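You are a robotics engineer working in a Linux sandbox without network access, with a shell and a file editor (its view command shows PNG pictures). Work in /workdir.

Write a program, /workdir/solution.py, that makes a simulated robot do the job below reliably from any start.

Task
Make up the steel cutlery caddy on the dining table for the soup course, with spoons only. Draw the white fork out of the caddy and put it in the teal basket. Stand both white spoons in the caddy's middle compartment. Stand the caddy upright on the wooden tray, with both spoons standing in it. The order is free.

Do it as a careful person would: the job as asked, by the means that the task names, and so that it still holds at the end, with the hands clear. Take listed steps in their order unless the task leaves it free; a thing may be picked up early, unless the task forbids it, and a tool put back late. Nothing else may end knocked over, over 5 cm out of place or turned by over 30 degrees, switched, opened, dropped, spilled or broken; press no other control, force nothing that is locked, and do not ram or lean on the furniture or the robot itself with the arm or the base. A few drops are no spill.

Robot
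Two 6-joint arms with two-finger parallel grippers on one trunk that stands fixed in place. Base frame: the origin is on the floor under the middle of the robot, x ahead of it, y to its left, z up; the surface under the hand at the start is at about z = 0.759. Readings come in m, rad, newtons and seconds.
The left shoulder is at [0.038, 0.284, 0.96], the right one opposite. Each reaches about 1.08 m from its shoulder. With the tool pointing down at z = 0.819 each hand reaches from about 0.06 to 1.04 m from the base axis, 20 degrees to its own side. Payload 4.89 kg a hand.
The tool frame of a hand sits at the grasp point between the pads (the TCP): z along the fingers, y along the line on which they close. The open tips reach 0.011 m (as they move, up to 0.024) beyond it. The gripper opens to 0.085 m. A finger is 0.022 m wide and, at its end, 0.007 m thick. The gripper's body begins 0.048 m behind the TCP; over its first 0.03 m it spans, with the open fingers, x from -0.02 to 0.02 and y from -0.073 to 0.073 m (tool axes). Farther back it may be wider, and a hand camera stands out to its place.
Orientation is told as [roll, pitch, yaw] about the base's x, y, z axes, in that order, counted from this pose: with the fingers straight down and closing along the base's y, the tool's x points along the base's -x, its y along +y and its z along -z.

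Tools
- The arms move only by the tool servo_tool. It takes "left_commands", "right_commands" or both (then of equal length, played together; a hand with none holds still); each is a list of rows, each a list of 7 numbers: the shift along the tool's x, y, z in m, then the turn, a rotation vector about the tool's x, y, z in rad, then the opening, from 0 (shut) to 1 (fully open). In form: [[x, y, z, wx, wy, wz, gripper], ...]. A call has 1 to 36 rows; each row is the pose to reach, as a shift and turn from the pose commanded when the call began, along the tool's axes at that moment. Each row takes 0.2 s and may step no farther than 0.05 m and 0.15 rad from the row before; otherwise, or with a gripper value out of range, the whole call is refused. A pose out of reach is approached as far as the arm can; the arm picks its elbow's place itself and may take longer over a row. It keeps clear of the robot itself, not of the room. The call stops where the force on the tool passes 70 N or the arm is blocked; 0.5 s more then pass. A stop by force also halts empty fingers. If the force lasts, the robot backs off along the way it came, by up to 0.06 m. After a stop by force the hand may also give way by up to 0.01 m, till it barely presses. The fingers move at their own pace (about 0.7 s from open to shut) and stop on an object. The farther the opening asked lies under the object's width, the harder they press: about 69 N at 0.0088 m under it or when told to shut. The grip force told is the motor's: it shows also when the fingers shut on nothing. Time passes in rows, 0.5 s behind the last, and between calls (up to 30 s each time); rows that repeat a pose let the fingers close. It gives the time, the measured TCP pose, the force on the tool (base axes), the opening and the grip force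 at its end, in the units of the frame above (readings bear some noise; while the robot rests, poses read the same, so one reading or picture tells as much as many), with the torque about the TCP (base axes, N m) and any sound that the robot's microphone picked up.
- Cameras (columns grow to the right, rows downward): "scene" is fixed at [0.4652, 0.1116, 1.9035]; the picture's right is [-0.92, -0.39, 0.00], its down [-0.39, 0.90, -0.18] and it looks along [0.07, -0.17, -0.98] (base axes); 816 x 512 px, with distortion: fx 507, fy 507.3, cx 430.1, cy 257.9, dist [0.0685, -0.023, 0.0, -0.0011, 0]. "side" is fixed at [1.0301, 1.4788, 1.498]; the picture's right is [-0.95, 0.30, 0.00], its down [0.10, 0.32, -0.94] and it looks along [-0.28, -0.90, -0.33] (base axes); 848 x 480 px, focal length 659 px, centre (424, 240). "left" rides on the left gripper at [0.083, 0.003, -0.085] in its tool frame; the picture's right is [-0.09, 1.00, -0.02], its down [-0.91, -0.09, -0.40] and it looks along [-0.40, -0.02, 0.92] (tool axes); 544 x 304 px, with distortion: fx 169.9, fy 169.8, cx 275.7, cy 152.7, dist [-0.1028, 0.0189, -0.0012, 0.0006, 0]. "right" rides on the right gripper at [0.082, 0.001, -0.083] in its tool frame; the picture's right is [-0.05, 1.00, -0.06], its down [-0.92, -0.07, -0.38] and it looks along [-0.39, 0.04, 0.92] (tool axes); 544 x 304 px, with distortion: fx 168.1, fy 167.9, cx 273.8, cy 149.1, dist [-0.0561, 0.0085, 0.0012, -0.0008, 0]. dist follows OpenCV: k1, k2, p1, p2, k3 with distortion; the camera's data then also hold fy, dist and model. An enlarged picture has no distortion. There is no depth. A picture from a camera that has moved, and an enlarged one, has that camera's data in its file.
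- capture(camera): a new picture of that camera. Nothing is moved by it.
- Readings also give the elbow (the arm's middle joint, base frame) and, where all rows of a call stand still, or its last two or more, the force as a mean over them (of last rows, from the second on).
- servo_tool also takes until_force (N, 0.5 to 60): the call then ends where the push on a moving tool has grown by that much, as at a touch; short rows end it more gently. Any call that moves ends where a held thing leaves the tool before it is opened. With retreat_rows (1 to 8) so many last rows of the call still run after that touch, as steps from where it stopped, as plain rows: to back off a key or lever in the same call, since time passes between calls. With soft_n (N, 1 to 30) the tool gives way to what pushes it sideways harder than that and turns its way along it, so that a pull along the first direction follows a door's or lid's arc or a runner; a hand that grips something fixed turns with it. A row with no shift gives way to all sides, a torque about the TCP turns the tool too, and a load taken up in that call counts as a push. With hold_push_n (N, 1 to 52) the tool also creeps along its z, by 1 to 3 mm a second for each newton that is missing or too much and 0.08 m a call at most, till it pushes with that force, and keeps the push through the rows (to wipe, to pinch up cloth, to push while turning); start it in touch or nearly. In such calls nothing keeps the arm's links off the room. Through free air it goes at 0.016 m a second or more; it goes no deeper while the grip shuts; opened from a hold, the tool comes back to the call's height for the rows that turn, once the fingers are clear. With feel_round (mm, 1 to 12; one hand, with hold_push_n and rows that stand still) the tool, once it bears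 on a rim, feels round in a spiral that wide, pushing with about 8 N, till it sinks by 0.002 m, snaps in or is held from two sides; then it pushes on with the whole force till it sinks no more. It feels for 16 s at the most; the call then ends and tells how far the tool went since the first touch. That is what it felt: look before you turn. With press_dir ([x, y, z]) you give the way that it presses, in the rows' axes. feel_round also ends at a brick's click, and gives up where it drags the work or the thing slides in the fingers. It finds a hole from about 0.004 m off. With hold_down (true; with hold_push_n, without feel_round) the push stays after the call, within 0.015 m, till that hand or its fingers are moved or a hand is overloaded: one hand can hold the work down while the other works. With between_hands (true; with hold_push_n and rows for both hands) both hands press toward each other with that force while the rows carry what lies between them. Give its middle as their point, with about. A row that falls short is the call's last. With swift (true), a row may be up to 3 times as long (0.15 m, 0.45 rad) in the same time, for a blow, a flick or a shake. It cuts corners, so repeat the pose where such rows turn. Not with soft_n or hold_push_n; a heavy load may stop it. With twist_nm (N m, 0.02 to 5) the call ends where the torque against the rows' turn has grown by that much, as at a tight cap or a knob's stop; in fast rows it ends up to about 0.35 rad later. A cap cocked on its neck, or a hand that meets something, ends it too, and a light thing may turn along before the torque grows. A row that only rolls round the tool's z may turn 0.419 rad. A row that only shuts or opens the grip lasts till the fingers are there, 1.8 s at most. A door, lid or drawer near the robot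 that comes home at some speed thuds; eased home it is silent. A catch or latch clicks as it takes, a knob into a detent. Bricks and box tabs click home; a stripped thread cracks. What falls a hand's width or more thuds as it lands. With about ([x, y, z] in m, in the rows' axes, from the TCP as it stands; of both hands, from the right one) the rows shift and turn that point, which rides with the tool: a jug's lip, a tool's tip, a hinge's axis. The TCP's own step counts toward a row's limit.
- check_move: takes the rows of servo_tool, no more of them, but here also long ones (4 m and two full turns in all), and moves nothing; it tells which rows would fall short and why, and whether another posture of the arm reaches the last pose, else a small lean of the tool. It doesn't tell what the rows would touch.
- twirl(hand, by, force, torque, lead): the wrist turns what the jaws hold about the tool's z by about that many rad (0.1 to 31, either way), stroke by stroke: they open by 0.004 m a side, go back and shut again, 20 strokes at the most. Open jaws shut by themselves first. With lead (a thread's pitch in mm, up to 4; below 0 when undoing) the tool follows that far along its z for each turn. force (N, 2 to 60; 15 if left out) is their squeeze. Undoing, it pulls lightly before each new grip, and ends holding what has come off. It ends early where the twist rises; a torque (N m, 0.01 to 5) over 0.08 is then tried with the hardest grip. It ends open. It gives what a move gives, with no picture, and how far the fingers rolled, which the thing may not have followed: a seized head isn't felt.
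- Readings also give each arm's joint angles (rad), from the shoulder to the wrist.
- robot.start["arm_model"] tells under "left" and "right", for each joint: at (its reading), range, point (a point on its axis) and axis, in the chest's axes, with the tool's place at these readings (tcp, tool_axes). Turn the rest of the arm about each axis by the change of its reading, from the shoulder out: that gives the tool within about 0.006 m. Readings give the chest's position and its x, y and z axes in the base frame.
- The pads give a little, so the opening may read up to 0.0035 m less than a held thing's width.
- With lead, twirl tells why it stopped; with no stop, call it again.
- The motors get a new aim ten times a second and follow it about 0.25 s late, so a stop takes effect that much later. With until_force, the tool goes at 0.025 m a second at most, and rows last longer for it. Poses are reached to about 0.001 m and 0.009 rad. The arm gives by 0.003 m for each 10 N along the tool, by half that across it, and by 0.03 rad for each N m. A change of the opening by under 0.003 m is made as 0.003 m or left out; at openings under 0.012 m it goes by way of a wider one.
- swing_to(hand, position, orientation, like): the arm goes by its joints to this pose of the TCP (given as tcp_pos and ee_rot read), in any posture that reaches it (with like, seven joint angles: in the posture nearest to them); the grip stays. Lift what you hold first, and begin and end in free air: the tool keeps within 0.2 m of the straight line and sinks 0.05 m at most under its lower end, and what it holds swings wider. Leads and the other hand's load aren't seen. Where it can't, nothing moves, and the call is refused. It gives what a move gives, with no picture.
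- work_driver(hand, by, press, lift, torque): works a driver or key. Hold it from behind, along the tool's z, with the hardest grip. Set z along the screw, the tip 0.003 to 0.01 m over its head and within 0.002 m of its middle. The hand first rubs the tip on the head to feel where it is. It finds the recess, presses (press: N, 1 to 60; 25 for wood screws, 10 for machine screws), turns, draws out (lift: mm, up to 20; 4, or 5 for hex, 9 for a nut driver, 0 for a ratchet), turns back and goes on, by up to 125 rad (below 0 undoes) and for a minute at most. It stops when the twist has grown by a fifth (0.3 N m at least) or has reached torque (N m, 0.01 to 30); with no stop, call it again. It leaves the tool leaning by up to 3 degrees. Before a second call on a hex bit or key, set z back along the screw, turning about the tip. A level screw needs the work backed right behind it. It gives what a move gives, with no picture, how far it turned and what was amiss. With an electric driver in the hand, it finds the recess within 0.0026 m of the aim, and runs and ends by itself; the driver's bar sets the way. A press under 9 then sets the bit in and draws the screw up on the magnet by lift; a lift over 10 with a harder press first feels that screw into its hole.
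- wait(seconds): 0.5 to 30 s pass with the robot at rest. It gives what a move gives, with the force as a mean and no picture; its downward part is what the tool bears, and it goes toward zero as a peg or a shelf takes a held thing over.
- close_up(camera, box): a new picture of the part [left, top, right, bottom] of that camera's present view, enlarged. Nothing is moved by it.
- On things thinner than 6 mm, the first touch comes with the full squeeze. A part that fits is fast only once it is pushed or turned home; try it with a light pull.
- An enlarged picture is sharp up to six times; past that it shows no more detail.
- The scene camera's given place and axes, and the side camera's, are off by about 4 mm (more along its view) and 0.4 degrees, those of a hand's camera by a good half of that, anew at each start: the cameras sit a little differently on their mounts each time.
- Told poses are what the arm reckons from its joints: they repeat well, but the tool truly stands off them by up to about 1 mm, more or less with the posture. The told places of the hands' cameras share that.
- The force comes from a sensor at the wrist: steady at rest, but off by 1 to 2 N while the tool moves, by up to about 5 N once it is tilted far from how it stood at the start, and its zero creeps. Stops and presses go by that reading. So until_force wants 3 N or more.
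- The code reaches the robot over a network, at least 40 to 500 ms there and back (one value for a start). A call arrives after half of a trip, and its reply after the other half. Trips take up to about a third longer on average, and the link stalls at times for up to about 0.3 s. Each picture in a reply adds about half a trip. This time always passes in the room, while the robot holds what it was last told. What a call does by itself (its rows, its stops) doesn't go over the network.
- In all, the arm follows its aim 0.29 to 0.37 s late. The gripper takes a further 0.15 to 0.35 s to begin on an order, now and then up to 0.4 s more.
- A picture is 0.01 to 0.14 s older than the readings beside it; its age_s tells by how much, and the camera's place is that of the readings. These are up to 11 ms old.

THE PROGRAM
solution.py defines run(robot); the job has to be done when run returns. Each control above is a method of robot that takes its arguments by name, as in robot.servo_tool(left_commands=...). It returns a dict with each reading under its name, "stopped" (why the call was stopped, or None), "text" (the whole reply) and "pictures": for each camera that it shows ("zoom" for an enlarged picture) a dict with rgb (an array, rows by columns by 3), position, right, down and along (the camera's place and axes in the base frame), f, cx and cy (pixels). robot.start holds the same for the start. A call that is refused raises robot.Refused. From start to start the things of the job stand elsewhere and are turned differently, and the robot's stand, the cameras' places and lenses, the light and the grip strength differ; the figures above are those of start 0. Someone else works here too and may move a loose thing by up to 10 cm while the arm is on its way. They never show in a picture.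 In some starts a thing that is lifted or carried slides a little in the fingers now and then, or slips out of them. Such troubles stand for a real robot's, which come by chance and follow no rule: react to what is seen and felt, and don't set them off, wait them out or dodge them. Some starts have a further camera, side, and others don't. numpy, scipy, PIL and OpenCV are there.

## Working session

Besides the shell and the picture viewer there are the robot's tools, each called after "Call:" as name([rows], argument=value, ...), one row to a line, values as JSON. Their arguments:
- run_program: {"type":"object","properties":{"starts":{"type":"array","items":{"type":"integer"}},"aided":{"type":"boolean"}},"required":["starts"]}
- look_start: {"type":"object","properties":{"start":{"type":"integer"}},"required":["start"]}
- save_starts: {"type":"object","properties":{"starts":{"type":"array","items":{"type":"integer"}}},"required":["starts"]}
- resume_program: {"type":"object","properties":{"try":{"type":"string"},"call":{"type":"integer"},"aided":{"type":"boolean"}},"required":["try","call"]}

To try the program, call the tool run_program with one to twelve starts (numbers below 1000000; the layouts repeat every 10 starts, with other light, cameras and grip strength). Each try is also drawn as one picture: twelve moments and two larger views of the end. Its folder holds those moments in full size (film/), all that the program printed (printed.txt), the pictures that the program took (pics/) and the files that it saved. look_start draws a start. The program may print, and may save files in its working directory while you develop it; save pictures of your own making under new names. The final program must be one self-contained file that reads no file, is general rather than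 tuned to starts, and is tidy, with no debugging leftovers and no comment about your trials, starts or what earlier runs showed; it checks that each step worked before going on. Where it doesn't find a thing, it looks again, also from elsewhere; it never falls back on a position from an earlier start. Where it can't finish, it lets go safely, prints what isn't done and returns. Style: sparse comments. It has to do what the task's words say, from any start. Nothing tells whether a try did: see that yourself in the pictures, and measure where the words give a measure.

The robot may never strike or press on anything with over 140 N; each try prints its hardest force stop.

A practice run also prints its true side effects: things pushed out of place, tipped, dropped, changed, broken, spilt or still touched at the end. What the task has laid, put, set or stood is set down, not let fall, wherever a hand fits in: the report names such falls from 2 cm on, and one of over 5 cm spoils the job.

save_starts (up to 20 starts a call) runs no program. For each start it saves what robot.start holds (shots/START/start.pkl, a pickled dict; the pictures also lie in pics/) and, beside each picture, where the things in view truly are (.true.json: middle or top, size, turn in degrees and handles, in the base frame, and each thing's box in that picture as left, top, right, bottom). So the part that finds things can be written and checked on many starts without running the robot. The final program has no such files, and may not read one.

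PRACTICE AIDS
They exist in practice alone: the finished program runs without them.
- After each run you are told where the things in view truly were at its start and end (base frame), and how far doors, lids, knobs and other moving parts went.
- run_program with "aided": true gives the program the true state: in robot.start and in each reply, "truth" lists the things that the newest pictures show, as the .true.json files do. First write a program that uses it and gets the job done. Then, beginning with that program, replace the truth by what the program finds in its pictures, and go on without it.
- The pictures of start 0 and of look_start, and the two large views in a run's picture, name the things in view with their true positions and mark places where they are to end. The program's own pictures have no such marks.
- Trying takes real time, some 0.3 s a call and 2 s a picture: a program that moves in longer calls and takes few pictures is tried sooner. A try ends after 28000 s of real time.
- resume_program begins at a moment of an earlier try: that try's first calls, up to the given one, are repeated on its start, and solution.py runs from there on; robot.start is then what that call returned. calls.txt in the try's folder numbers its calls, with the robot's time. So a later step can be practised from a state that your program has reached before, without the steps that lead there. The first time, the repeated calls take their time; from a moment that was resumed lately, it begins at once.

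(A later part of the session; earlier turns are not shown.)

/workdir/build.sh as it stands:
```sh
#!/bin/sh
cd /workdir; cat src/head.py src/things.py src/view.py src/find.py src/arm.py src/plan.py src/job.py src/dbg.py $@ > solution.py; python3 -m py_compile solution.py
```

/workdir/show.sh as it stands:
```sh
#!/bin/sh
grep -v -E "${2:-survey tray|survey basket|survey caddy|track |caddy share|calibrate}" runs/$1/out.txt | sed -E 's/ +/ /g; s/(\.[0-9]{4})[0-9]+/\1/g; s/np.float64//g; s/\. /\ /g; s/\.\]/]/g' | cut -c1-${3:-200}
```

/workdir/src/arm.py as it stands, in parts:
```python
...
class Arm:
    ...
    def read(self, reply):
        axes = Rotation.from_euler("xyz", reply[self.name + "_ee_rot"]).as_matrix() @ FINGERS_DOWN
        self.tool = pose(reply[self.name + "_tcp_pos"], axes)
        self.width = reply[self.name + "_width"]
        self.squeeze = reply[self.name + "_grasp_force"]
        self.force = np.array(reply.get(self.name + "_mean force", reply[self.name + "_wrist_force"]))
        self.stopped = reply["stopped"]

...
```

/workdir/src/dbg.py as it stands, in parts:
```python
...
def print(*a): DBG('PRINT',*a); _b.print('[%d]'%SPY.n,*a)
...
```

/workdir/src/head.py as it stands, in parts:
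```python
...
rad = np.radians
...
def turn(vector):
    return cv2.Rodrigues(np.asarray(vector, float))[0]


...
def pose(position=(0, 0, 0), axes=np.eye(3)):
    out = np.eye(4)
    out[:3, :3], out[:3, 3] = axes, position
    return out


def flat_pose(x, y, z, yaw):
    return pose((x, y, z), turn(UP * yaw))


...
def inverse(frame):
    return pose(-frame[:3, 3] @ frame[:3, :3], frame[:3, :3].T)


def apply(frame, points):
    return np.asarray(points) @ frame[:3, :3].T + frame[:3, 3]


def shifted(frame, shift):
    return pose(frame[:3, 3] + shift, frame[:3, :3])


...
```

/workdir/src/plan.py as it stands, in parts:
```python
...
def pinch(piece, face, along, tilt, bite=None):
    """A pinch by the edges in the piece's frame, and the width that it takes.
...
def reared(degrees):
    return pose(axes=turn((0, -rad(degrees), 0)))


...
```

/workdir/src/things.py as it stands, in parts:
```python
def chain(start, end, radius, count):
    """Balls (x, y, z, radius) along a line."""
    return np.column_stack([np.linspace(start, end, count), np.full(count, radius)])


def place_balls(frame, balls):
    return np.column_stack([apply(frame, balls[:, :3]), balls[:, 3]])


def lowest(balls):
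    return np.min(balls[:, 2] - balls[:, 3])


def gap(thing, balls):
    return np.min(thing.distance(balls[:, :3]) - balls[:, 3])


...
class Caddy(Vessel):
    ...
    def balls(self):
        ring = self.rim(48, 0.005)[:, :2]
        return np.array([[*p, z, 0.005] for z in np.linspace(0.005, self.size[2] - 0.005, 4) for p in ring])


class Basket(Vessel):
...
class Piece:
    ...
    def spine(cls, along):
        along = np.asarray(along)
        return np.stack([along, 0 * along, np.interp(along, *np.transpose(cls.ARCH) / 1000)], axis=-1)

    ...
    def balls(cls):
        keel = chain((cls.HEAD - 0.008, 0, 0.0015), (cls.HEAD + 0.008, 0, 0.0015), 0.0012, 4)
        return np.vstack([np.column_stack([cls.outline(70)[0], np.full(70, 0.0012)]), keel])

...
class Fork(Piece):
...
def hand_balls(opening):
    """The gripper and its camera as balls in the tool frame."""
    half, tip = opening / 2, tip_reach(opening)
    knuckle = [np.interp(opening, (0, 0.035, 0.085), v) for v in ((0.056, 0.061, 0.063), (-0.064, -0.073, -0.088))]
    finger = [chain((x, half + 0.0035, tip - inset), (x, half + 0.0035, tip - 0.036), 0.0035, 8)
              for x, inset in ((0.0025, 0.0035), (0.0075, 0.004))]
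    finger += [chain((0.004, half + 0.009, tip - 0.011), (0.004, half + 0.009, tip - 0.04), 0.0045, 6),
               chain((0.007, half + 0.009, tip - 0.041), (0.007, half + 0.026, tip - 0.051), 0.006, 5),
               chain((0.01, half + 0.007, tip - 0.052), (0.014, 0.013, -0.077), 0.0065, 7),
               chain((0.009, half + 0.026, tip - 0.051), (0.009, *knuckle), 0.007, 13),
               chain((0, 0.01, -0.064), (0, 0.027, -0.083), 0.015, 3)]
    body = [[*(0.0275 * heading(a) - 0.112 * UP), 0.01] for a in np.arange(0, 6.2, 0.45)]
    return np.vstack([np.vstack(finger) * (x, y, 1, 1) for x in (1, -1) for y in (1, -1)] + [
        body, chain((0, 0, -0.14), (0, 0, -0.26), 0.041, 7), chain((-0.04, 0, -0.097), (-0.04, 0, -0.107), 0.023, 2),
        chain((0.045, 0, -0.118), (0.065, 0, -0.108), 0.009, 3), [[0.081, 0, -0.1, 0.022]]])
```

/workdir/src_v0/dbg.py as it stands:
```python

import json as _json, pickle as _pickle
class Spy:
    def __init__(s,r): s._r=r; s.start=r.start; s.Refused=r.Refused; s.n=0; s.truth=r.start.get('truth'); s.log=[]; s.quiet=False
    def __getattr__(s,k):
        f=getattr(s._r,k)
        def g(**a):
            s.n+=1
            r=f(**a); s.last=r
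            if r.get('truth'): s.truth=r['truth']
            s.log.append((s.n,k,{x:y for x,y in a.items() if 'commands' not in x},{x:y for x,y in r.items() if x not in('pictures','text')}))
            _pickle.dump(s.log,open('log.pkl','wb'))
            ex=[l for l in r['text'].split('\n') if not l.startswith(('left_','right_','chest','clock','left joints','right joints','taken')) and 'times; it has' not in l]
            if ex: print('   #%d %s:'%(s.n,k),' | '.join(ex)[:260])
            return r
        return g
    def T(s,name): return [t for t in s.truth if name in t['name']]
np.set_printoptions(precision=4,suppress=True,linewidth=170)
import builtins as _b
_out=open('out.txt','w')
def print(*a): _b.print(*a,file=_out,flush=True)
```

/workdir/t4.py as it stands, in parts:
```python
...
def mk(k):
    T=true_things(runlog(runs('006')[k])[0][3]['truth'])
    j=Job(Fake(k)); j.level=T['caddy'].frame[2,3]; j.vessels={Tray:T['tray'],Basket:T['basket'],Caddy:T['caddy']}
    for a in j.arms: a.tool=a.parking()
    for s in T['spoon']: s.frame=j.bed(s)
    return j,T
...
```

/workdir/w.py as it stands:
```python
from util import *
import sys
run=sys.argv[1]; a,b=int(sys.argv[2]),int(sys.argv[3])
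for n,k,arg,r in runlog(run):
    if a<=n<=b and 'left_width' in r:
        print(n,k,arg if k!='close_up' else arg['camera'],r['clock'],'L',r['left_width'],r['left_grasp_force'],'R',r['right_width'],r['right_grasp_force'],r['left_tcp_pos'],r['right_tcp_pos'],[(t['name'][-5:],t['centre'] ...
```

View /workdir/runs/015_start30/film.png

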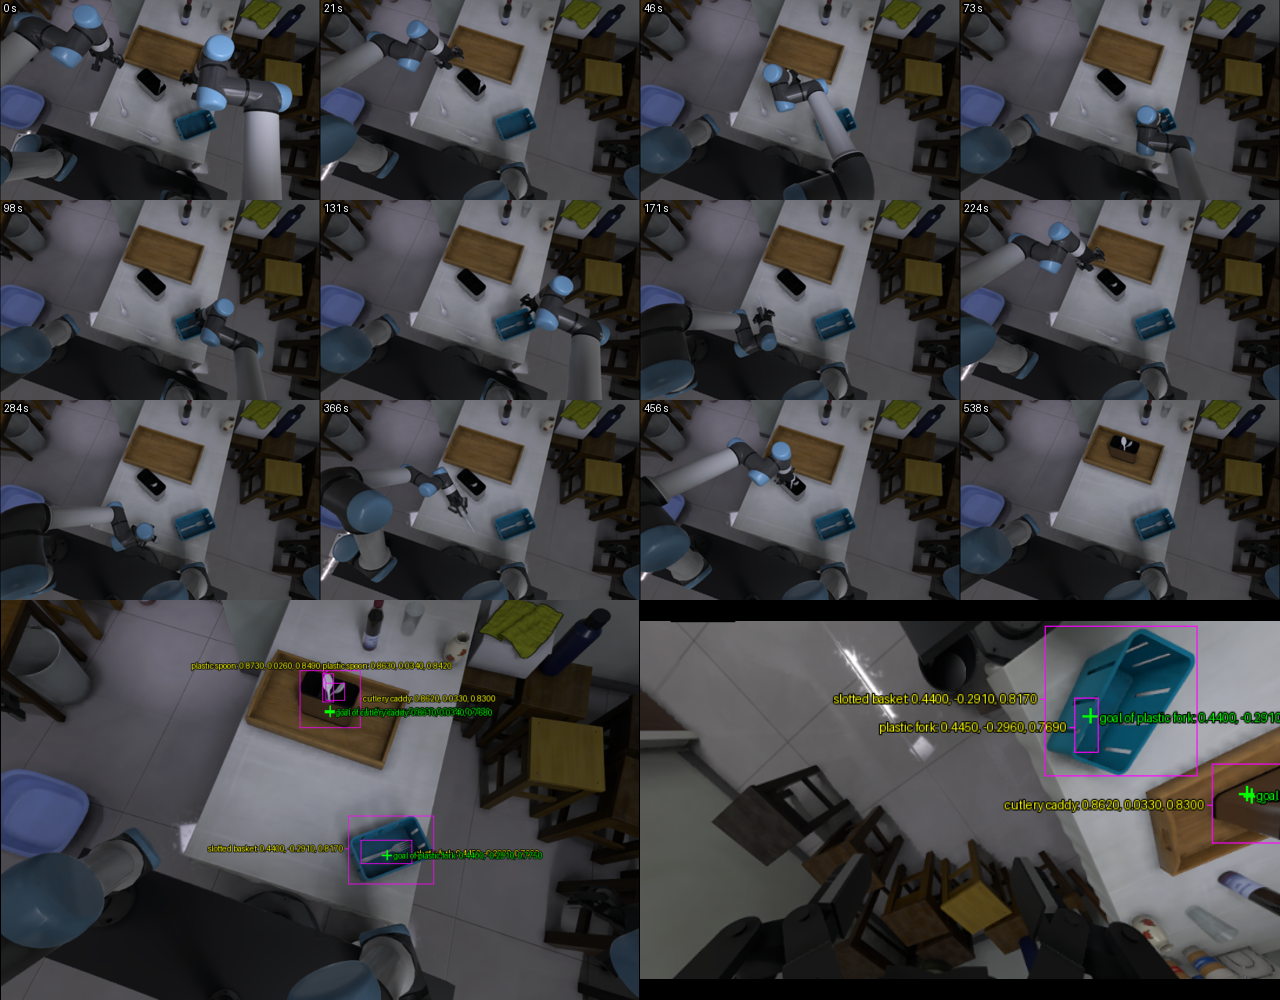

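```bash
cd /workdir && cat > t9.py <<'EOF'
from t4 import *
from scipy.optimize import differential_evolution as de
B=Basket(np.eye(4)); f=Fork(np.eye(4)); fb=f.balls()
def cfg(v,tilt,bite,along):
    x,y,yaw,slope,roll=v
    fr=flat_pose(x,y,0,rad(yaw))@reared(slope)@pose(axes=turn((rad(roll),0,0)))@pose((-0.082,0,-0.006))
    fr[2,3]+=B.FLOOR-lowest(place_balls(fr,fb))
    tool,w=pinch(f,np.eye(4),along,rad(tilt),bite)
    hb=place_balls(fr@tool,hand_balls(0.014))
    return apply(fr,(0.085,0,0.006))[2]-0.01, gap(B,hb), gap(B,place_balls(fr,fb)), lowest(hb), np.degrees(np.arccos(-(fr@tool)[2,2]))
for margin in (0.002,0.004):
  for tilt,bite in ((24,0.007),(36,0.007),(48,0.007)):
    def cost(v):
        h,g,gf,_,_=cfg(v,tilt,bite,0.1); return h+20*max(margin-g,0)+20*max(0.003-gf,0)
    r=de(cost,[(-0.04,0.04),(-0.04,0.04),(0,50),(3,35),(-45,45)],seed=1,maxiter=90,popsize=14,polish=False)
    print(margin,tilt,bite,r.x.round(3),np.round(cfg(r.x,tilt,bite,0.1),4))
EOF
python3 t9.py; python3 w.py 015_start30 34 44 fork | sed -E 's/ L .*\[\(/ (/'; python3 w.py 015_start35 33 37 fork | sed -E 's/ L .*\[\(/ (/';  python3 w.py 015_start32 40 45 fork | sed -E 's/ L .*\[\(/ (/'; python3 w.py 015_start37 32 36 fork | sed -E 's/ L .*\[\(/ (/'; python3 w.py 015_start36 33 37 fork | sed -E 's/ L .*\[\(/ (/';  python3 w.py 015_start33 72 76 fork | sed -E 's/ L .*\[\(/ (/'
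```

```text
0.002 24 0.007 [-0.02  -0.002 38.411  3.033 19.139] [ 0.005   0.002   0.003   0.0088 27.9497]
0.002 36 0.007 [-0.026 -0.003 37.482  8.897 22.307] [ 0.0134  0.002   0.003   0.0177 33.8635]
0.002 48 0.007 [-0.026 -0.008 33.229 16.023 18.538] [ 0.0227  0.002   0.0033  0.0285 35.4232]
0.004 24 0.007 [-0.007 -0.002 40.    15.951  6.347] [ 0.0226  0.004   0.003   0.0309 10.0142]
0.004 36 0.007 [-0.026 -0.003 36.595 10.274 21.949] [ 0.0152  0.004   0.0039  0.0199 32.5231]
0.004 48 0.007 [-0.026 -0.002 30.674 17.975 21.468] [ 0.0254  0.004   0.003   0.031  34.7494]
34 servo_tool {'until_force': 4.0} 73.3 (' fork', [0.45, -0.306, 0.884], -40.0, 67)]
35 servo_tool {'until_force': 4.0} 78.4 (' fork', [0.441, -0.291, 0.81], -50.0, 28)]
37 servo_tool {} 82.0 (' fork', [0.44, -0.291, 0.939], -50.0, 28)]
38 servo_tool {} 83.7 (' fork', [0.439, -0.29, 0.938], -50.0, 28)]
41 servo_tool {'until_force': 4.0} 92.2 (' fork', [0.438, -0.288, 0.81], -50.0, 28)]
43 servo_tool {} 95.3 (' fork', [0.445, -0.296, 0.769], -50.0, 0)]
44 servo_tool {} 98.3 (' fork', [0.445, -0.296, 0.769], -50.0, 0)]
33 servo_tool {'until_force': 4.0} 50.6 (' fork', [0.565, -0.425, 0.882], 17.0, 69)]
34 servo_tool {'until_force': 4.0} 55.7 (' fork', [0.545, -0.43, 0.801], 15.0, 26)]
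36 servo_tool {} 57.9 (' fork', [0.551, -0.428, 0.765], 16.0, 0)]
37 servo_tool {} 60.4 (' fork', [0.551, -0.428, 0.765], 16.0, 0)]
42 servo_tool {'until_force': 4.0} 80.8 (' fork', [0.33, -0.223, 0.813], 84.0, 29)]
44 servo_tool {} 83.3 (' fork', [0.33, -0.217, 0.772], 85.0, 0)]
45 servo_tool {} 86.0 (' fork', [0.33, -0.217, 0.772], 85.0, 0)]
32 servo_tool {'until_force': 4.0} 58.4 (' fork', [0.474, -0.142, 0.89], 41.0, 69)]
33 servo_tool {'until_force': 4.0} 63.8 (' fork', [0.457, -0.156, 0.81], 40.0, 26)]
35 servo_tool {} 66.2 (' fork', [0.462, -0.152, 0.775], 40.0, 0)]
36 servo_tool {} 69.0 (' fork', [0.462, -0.152, 0.775], 40.0, 0)]
33 servo_tool {'until_force': 4.0} 62.0 (' fork', [0.436, -0.126, 0.881], 85.0, 67)]
34 servo_tool {'until_force': 4.0} 67.4 (' fork', [0.427, -0.165, 0.806], 80.0, 20)]
36 servo_tool {} 69.9 (' fork', [0.427, -0.16, 0.778], 81.0, 0)]
37 servo_tool {} 72.6 (' fork', [0.427, -0.16, 0.778], 81.0, 0)]
73 servo_tool {'until_force': 4.0} 147.2 (' fork', [0.478, -0.303, 0.799], -32.0, 22)]
75 servo_tool {} 149.8 (' fork', [0.484, -0.307, 0.766], -32.0, 0)]
76 servo_tool {} 152.6 (' fork', [0.484, -0.307, 0.766], -32.0, 0)]
```

```bash
cd /workdir && ./show.sh 015_start32 "survey tray|survey basket|calibrate|check_move" 150 | awk -F'[[ ]' '$2>=193'; echo; ./show.sh 015_start33 "survey tray|survey basket|calibrate|check_move" 150 | awk -F'[[ ]' '($2>=181&&$2<=187)||$2>=283'; echo; ./show.sh 015_start38 "survey|calibrate|check_move|track|share|contents" 170 | awk -F'[[ ]' '($2>=88&&$2<=196)' | grep -v servo_tool; grep -h "gone?" runs/015*/out.txt | awk '{printf "%s %s, ", $5,$4}'
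```

```text
[193 398s] gone? 0.60 tray [ 1.026 -0.074 0.76 ] 90 err [ 4.3 -0.2 -1.5] -0.0deg
[194 400s] released 0.014 0.014
[209 424s] caddy share 0.6485 0.9356
[209 424s] PRINT Looking again: the caddy is not standing where it was just seen.
[222 443s] caddy share 0.6574 0.9276
[222 443s] contents [1474, 1830] ['0.10', '0.42', '0.16'] 0.8191
[222 443s] contents [683, 347] ['0.10', '0.21', '0.00'] 0.6719
[222 443s] survey caddy [ 0.973 -0.105 0.77 ] 90 err [ 0.5 1.1 -1 ] 0.1deg
[222 443s] standing head[ 28 4 128] foot[-27 3 10] spoon m0.82 [ 0.97 -0.077 0.897] tilt 61 up 0.48 err head[-2 0 -1] foot[-2 -0 -1] true tilt 61
[222 443s] standing head[-34 -18 135] foot[ 0 -24 9] spoon m0.67 [ 0.991 -0.138 0.904] tilt 79 up -0.19 err head[-4 0 -0] foot[-4 6 6] true tilt 74
[224 456s] END [('plastic fork', 0), ('plastic spoon', 74), ('plastic spoon', 61)] cpu 63
[224 456s] PRINT Done.

[181 360s] plan 2.20 left pad [82 0 13] tilt 48 open 0.022 lean 48 -> 27 slack 0.66 0.84 spot [-4 0 15] yaw 180 elev 75 face 1
[185 373s] recheck spoon m0.88 [ 0.357 -0.107 0.765] tilt -1 up 1.00 err head[-1 1 -1] foot[-1 -1 1] true tilt 0
[186 380s] servo_tool left hand out of reach, approached as far as the arm can: row 25 (row 25: the arm would meet the other arm; short by 0.004 m and
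[186 380s] PRINT Looking again: the fingers met something on their way to the spoon.
[187 381s] servo_tool left hand out of reach, approached as far as the arm can: row 2 (row 2: the arm would meet the other arm; short by 0.007 m and 0
[283 581s] caddy share 0.9274 0.9424
[283 581s] contents [2155, 1665, 2872] ['0.14', '0.39', '0.00'] 0.7257
[283 581s] contents [812, 823, 1329] ['0.12', '0.33', '0.00'] 0.7618
[283 581s] survey caddy [0.736 0.177 0.754] 170 err [-0.5 -0.5 -1.4] -0.1deg
[283 581s] standing head[-28 7 127] foot[28 3 10] spoon m0.73 [0.762 0.165 0.881] tilt 61 up 0.49 err head[-3 -1 -1] foot[-3 -1 -0] true tilt 61
[283 581s] standing head[-28 -24 128] foot[ 27 -22 10] spoon m0.76 [0.767 0.196 0.882] tilt 61 up 0.45 err head[-2 1 -3] foot[-3 -1 4] true tilt 64
[286 595s] plan 2.49 right pad [ -4 43 101] tilt 15 open 0.018 lean 15 -> 15 slack 0.64 0.38 spot [0 0 9] yaw 0 elev 0 face 1
[288 601s] track right 0.89 caddy [0.736 0.176 0.754] 170 err [ 0.4 -0.5 -1.2] -0.2deg
[290 604s] track right 0.91 caddy [0.737 0.177 0.754] 170 err [ 0.7 0.1 -1.4] -0.4deg
[291 608s] at grasp False [-0.6273 -0.3057 -0.2077] [ 0.4 0.2 -0.2]
[292 611s] gripped 0.0041 82.0 0.004 [-0.6273 -0.3057 -0.3077] [0.42 0.14 0.08]
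[296 620s] track scene 0.95 tray [ 0.974 -0.187 0.754] 172 err [ 2.9 2.7 -0.7] 0.6deg
[297 620s] in hand 0.91 strayed 0.0021 tilt 0.9 caddy [ 0.974 -0.187 0.824] 172 err [-0.6 -1.3 -0.9] 0.2deg
[299 627s] servo_tool stopped in row 9 (right hand): the force on the tool changed by as much as was asked; the commanded pose now lies on the row's l
[299 627s] lowered True -0.0002 [-0.2 0.3 -5.2]
[300 627s] gone? 0.63 tray [ 0.976 -0.192 0.756] 172 err [ 5.2 -2.2 1.1] 0.9deg
[301 630s] released 0.014 0.014
[356 669s] caddy share 0.1165 0.0
[356 669s] PRINT Looking again: the caddy is not standing where it was just seen.
[377 695s] caddy share 0.8636 0.8562
[377 695s] contents [2142, 2720, 3235] ['0.15', '0.46', '0.00'] 0.7503
[377 695s] contents [1176, 1155, 1508] ['0.14', '0.38', '0.00'] 0.6957
[377 695s] survey caddy [ 0.974 -0.187 0.763] 172 err [ 0 -0.4 -1.7] -0.3deg
[377 695s] standing head[-29 -24 127] foot[ 27 -21 10] spoon m0.75 [ 1.006 -0.168 0.89 ] tilt 61 up 0.47 err head[-3 1 -3] foot[-3 -2 2] true tilt 63
[377 695s] standing head[-28 7 128] foot[26 2 10] spoon m0.70 [ 1.001 -0.198 0.891] tilt 62 up 0.47 err head[-2 -1 -0] foot[-2 -0 -2] true tilt 61
[379 709s] END [('plastic fork', 0), ('plastic spoon', 61), ('plastic spoon', 63)] cpu 82
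[379 709s] PRINT Done.

[90 150s] examined spoon m0.82 [ 0.318 -0.067 0.775] tilt -0 up 1.00 err head[-1 -2 -1] foot[-1 -3 -1] true tilt 0
[93 153s] examined spoon m0.81 [ 0.318 -0.067 0.776] tilt -0 up 1.00 err head[-1 -2 -1] foot[-1 -3 0] true tilt 0
[94 153s] plan 4.53 right pad [83 0 12] tilt 30 open 0.022 lean 30 -> 45 slack 0.06 0.04 spot [-4 0 20] yaw 180 elev 75 face 1
[96 159s] recheck spoon m0.86 [ 0.321 -0.067 0.776] tilt -0 up 1.00 err head[-2 0 -0] foot[-2 -1 1] true tilt 0
[98 166s] recheck spoon m0.86 [ 0.32 -0.069 0.776] tilt -1 up 1.00 err head[-0 -0 -0] foot[-0 -2 1] true tilt 0
[100 172s] at grasp True [-0.2199 -0.9355 -0.3369] [1.4 0.9 1 ]
[102 175s] gripped 0.0093 18.3 0.0092 [-0.3199 -0.7355 0.8631] [0.83 0.97 2.19]
[107 183s] in hand spoon m0.65 [ 0.585 -0.382 1.035] tilt 75 up 0.26 err head[-3 -1 3] foot[-3 1 -1] true tilt 73
[108 190s] lowered False -0.0001 [ 1 -1.6 -3.9]
[109 190s] gone? 0.12 caddy [ 0.615 -0.378 0.767] 9 err [2 1.6 0.5] 1.1deg
[110 192s] released 0.0128 0.014
[113 197s] released 0.0141 0.014
[129 218s] standing head[-29 6 128] foot[24 -2 10] spoon m0.76 [ 0.583 -0.377 0.893] tilt 62 up 0.47 err head[-0 -2 -2] foot[ 0 -1 -4] true tilt 61
[129 218s] standing head[-70 -32 115] foot[-38 38 10] fork m0.68 [ 0.547 -0.42 0.88 ] tilt 53 up 0.59 err head[-1 -3 -2] foot[-1 -4 -2] true tilt 53
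[129 218s] guesses [([0.8, 0.06], (0.84))]
[132 239s] examined spoon m0.78 [0.756 0.044 0.767] tilt 1 up -1.00 err head[-104 -3 -2] foot[156 -4 4] true tilt 1
[135 243s] examined spoon m0.81 [0.758 0.044 0.769] tilt 1 up -1.00 err head[-103 -2 -3] foot[157 -4 1] true tilt 1
[136 243s] plan 17.88 right pad [134 0 1] tilt 37 open 0.048 lean 36 -> 39 slack 0.03 0.06 spot [31 -0 15] yaw 180 elev 76 face -1
[139 254s] plan 14.25 left pad [39 0 3] tilt 1 open 0.028 lean 0 -> 0 slack 0.41 0.57 spot [ 667 -189 774] yaw 106 elev 1 face -1
[142 262s] recheck spoon m0.83 [0.758 0.042 0.769] tilt 1 up -1.00 err head[-103 -1 -4] foot[157 -1 1] true tilt 1
[144 270s] recheck spoon m0.87 [0.759 0.042 0.77 ] tilt 1 up -1.00 err head[-102 -0 -4] foot[158 -1 1] true tilt 1
[146 276s] at grasp True [ 0.248 0.0065 -1.7018] [-0.2 0.7 1 ]
[148 279s] gripped 0.0122 18.1 0.0129 [ 0.448 -0.3935 -1.1018] [-0.15 0.23 0.56]
[153 292s] in hand spoon m0.82 [ 0.633 -0.064 0.848] tilt 2 up -1.00 err head[-101 -0 -4] foot[159 1 2] true tilt 1
[154 297s] lowered True 0.0023 [-0.5 0.4 1 ]
[155 298s] released 0.0157 0.0162
[170 318s] standing head[-29 6 129] foot[24 -2 10] spoon m0.74 [ 0.583 -0.377 0.893] tilt 62 up 0.46 err head[ 0 -2 -2] foot[ 1 -1 -5] true tilt 61
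[170 318s] standing head[-70 -31 114] foot[-38 40 10] fork m0.66 [ 0.547 -0.42 0.879] tilt 53 up 0.60 err head[-2 -3 -2] foot[-2 -5 -1] true tilt 53
[170 318s] guesses [([0.64, -0.11], (0.88))]
[173 340s] examined spoon m0.80 [ 0.629 -0.06 0.767] tilt 1 up -1.00 err head[-105 3 -1] foot[155 0 4] true tilt 1
[176 343s] examined spoon m0.83 [ 0.629 -0.06 0.768] tilt 1 up -1.00 err head[-105 3 -2] foot[155 0 3] true tilt 1
[177 343s] plan 3.90 right pad [97 0 -2] tilt 55 open 0.023 lean 54 -> 21 slack 0.43 0.12 spot [31 -0 20] yaw 180 elev 76 face -1
[181 354s] recheck spoon m0.85 [ 0.631 -0.062 0.768] tilt 1 up -1.00 err head[-102 1 -2] foot[158 -0 2] true tilt 1
[183 362s] recheck spoon m0.81 [ 0.631 -0.061 0.768] tilt 0 up -1.00 err head[-103 1 -2] foot[157 -0 1] true tilt 1
[185 368s] at grasp True [-0.6463 1.515 -0.733 ] [-0.2 -3.9 0.4]
[187 371s] gripped 0.0109 17.9 0.0096 [-0.7463 1.615 -0.733 ] [ 0.08 -3.24 -0.22]
[193 386s] in hand spoon m0.67 [ 0.6 -0.38 1.032] tilt 74 up -0.27 err head[ -9 -1 -30] foot[11 -1 49] true tilt 77
[194 392s] lowered False -0.0001 [-0.5 -1.1 -2.1]
[195 392s] gone? 0.84 caddy [ 0.613 -0.38 0.765] 8 err [ 0.1 1.2 -2 ] 0.0deg
[196 395s] released 0.0144 0.0142
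basket 0.84, caddy 0.82, caddy 0.77, tray 0.87, caddy 0.80, caddy 0.82, tray 0.61, basket 0.92, basket 0.95, caddy 0.75, caddy 0.81, tray 0.60, basket 0.98, caddy 0.86, caddy 0.92, tray 0.63, caddy 0.79, caddy 0.89, tray 0.74, basket 0.81, caddy 0.73, caddy 0.77, tray 0.88, basket 0.70, caddy 0.85, caddy 0.80, tray 0.50, basket 0.90, caddy 0.83, caddy 0.20, tray 0.54, caddy 0.12, caddy 0.84, tray 0.58, caddy 0.70, caddy 0.66, tray 0.76, 
```

```bash
cd /workdir && python3 - <<'EOF'
t=open('src/things.py').read()
t=t.replace("""    finger += [chain((0.004, half + 0.009""","""    finger += [chain((0.01, half + 0.001, tip - 0.001), (0.01, half + 0.006, tip - 0.001), 0.001, 2),
               chain((0.004, half + 0.009""")
open('src/things.py','w').write(t)
EOF
cat > t10.py <<'EOF'
from t4 import *
B=Basket(np.eye(4)); f=Fork(np.eye(4)); fb=f.balls()
def cfg(dy,yaw,slope,roll,tilt,bite,along=0.1,endgap=0.005):
    fr=flat_pose(0,0,0,rad(yaw))@reared(slope)@pose(axes=turn((rad(roll),0,0)))
    b=place_balls(fr,fb); lo=(b[:,:3]-b[:,3:]).min(0); hi=(b[:,:3]+b[:,3:]).max(0)
    fr=shifted(fr,(-0.0975+endgap-lo[0],dy-(lo[1]+hi[1])/2,B.FLOOR-lo[2]))
    tool,w=pinch(f,np.eye(4),along,rad(tilt),bite)
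    hb=place_balls(fr@tool,hand_balls(0.014))
    return 1000*np.array([apply(fr,(0.085,0,0.006))[2]-0.01, gap(B,hb), gap(B,place_balls(fr,fb))])
for tilt in (30,36,42,48):
  for yaw,roll in ((30,20),(33,15),(33,20),(33,25),(36,15),(36,20),(36,25)):
    print(tilt,yaw,roll,' '.join('%2.0f:%2.0f/%.0f(%+d)'%(*cfg(dy,yaw,s,roll,tilt,0.007),dy*1000) for s in (8,11,14,17,20) for dy in [max((-0.006,-0.003,0,0.003,0.006),key=lambda dy:min(cfg(dy,yaw,s,roll,tilt,0.007)[1:]))]))
j,T=mk(2); C=T['caddy']; F=T['fork']
for bite in (0.005,0.007,0.009):
  for tilt in (30,36,42,48):
    row=[]
    for roll in (-12,-8,-4,0,4,8,12):
        tool,w=pinch(f,np.eye(4),0.1,rad(tilt),bite); P=pose(f.spine(0.095))
        tool=P@pose(axes=turn((rad(roll),0,0)))@inverse(P)@tool
        row.append('%2.0f/%2.0f'%tuple(1000*gap(C,place_balls(F.frame@tool,hand_balls(o))) for o in (0.0175,0.0225)))
    print(bite,tilt,'  '.join(row))
EOF
python3 t10.py
```

```text
30 30 20 12:-1/5(+6) 16:-3/5(+6) 20:-4/5(+6) 24:-6/5(+6) 28:-8/5(+6)
30 33 15 12:-2/4(-3) 16:-0/5(+3) 20: 2/4(+6) 24: 1/5(+6) 28:-2/5(+6)
30 33 20 12:-0/5(+3) 16: 1/4(+6) 20:-1/5(+6) 24:-3/5(+6) 28:-5/5(+6)
30 33 25 12:-1/4(+6) 16:-2/5(+6) 20:-4/5(+6) 24:-6/5(+6) 28:-7/5(+6)
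30 36 15 12:-0/2(-3) 16: 2/4(+0) 20: 3/4(+3) 24: 4/2(+6) 28: 2/3(+6)
30 36 20 12: 1/3(+3) 16: 2/4(+3) 20: 3/2(+6) 24: 1/2(+6) 28:-1/3(+6)
30 36 25 12: 3/1(+6) 16: 2/1(+6) 20:-0/2(+6) 24:-2/3(+6) 28:-4/4(+6)
36 30 20 12:-7/5(-3) 16:-0/5(+3) 20: 1/5(+6) 24:-1/5(+6) 28:-2/5(+6)
36 33 15 12:-2/2(-6) 16:-1/4(-3) 20: 1/5(+0) 24: 3/5(+3) 28: 4/5(+6)
36 33 20 12:-3/4(-3) 16: 1/5(+0) 20: 3/5(+6) 24: 3/5(+6) 28: 1/5(+6)
36 33 25 12:-7/3(-6) 16:-1/5(+3) 20: 2/5(+6) 24: 0/5(+6) 28:-1/5(+6)
36 36 15 12:-3/-0(-6) 16: 1/0(-6) 20: 3/3(-3) 24: 4/5(+0) 28: 4/5(+3)
36 36 20 12: 0/2(-3) 16: 2/4(+0) 20: 5/5(+3) 24: 4/5(+3) 28: 5/3(+6)
36 36 25 12:-4/0(-6) 16: 2/4(+3) 20: 3/5(+3) 24: 4/3(+6) 28: 3/4(+6)
42 30 20 12:-13/5(-6) 16:-8/5(-6) 20:-0/5(+0) 24: 2/5(+6) 28: 3/5(+6)
42 33 15 12:-7/2(-6) 16:-5/3(-6) 20: 1/3(-6) 24: 3/5(-3) 28: 4/5(+0)
42 33 20 12:-9/3(-6) 16:-4/3(-6) 20: 2/5(+0) 24: 4/5(+3) 28: 6/5(+6)
42 33 25 12:-12/3(-6) 16:-8/3(-6) 20:-1/5(-3) 24: 5/5(+6) 28: 5/5(+6)
42 36 15 12:-8/-0(-6) 16:-6/0(-6) 20:-0/1(-6) 24: 3/4(-3) 28: 5/5(+0)
42 36 20 12:-4/0(-6) 16: 0/0(-6) 20: 1/3(-3) 24: 4/4(-3) 28: 8/5(+3)
42 36 25 12:-8/0(-6) 16:-4/1(-6) 20: 2/3(-3) 24: 5/5(+0) 28: 6/5(+3)
48 30 20 12:-17/5(-6) 16:-13/5(-6) 20:-8/5(-6) 24:-0/5(-3) 28: 4/5(+3)
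48 33 15 12:-10/2(-6) 16:-10/3(-6) 20:-6/3(-6) 24:-0/4(-6) 28: 3/4(-6)
48 33 20 12:-13/3(-6) 16:-9/3(-6) 20:-4/3(-6) 24: 3/4(-6) 28: 4/5(-3)
48 33 25 12:-16/3(-6) 16:-12/3(-6) 20:-7/4(-6) 24:-1/4(-6) 28: 5/5(+0)
48 36 15 12:-14/-0(-6) 16:-11/0(-6) 20:-8/1(-6) 24:-4/1(-6) 28: 2/2(-6)
48 36 20 12:-10/0(-6) 16:-7/0(-6) 20:-5/1(-6) 24:-1/2(-6) 28: 4/2(-6)
48 36 25 12:-15/0(-6) 16:-7/1(-6) 20:-3/1(-6) 24: 2/2(-6) 28: 4/4(-3)
0.005 30  1/-1  -1/-1  -2/-2  -3/-5  -5/-5  -6/-7  -7/-7
0.005 36  2/-0   3/ 1   2/ 1  -0/-1  -2/-3  -4/-4  -5/-5
0.005 42  2/-0   4/ 1   4/ 2   3/ 2   1/-0  -1/-1  -2/-3
0.005 48  2/-0   4/ 1   5/ 3   5/ 4   3/ 2   2/ 1   0/-1
0.007 30 -1/-2  -3/-3  -4/-4  -5/-6  -6/-7  -8/-7  -7/-7
0.007 36  2/-1   1/ 1  -0/-1  -2/-3  -4/-4  -5/-6  -7/-7
0.007 42  2/-0   4/ 1   2/ 1   0/-0  -1/-2  -3/-4  -4/-4
0.007 48  3/ 0   4/ 1   4/ 2   3/ 1   1/-0  -1/-1  -2/-3
0.009 30 -2/-4  -5/-5  -6/-5  -6/-6  -6/-8  -8/-7  -6/-8
0.009 36  0/-0  -1/-1  -2/-3  -3/-5  -6/-6  -7/-6  -6/-8
0.009 42  2/-0   2/ 1   0/-1  -2/-2  -3/-4  -4/-6  -6/-7
0.009 48  2/-0   4/ 1   2/ 1  -0/-1  -1/-3  -3/-4  -5/-5
```

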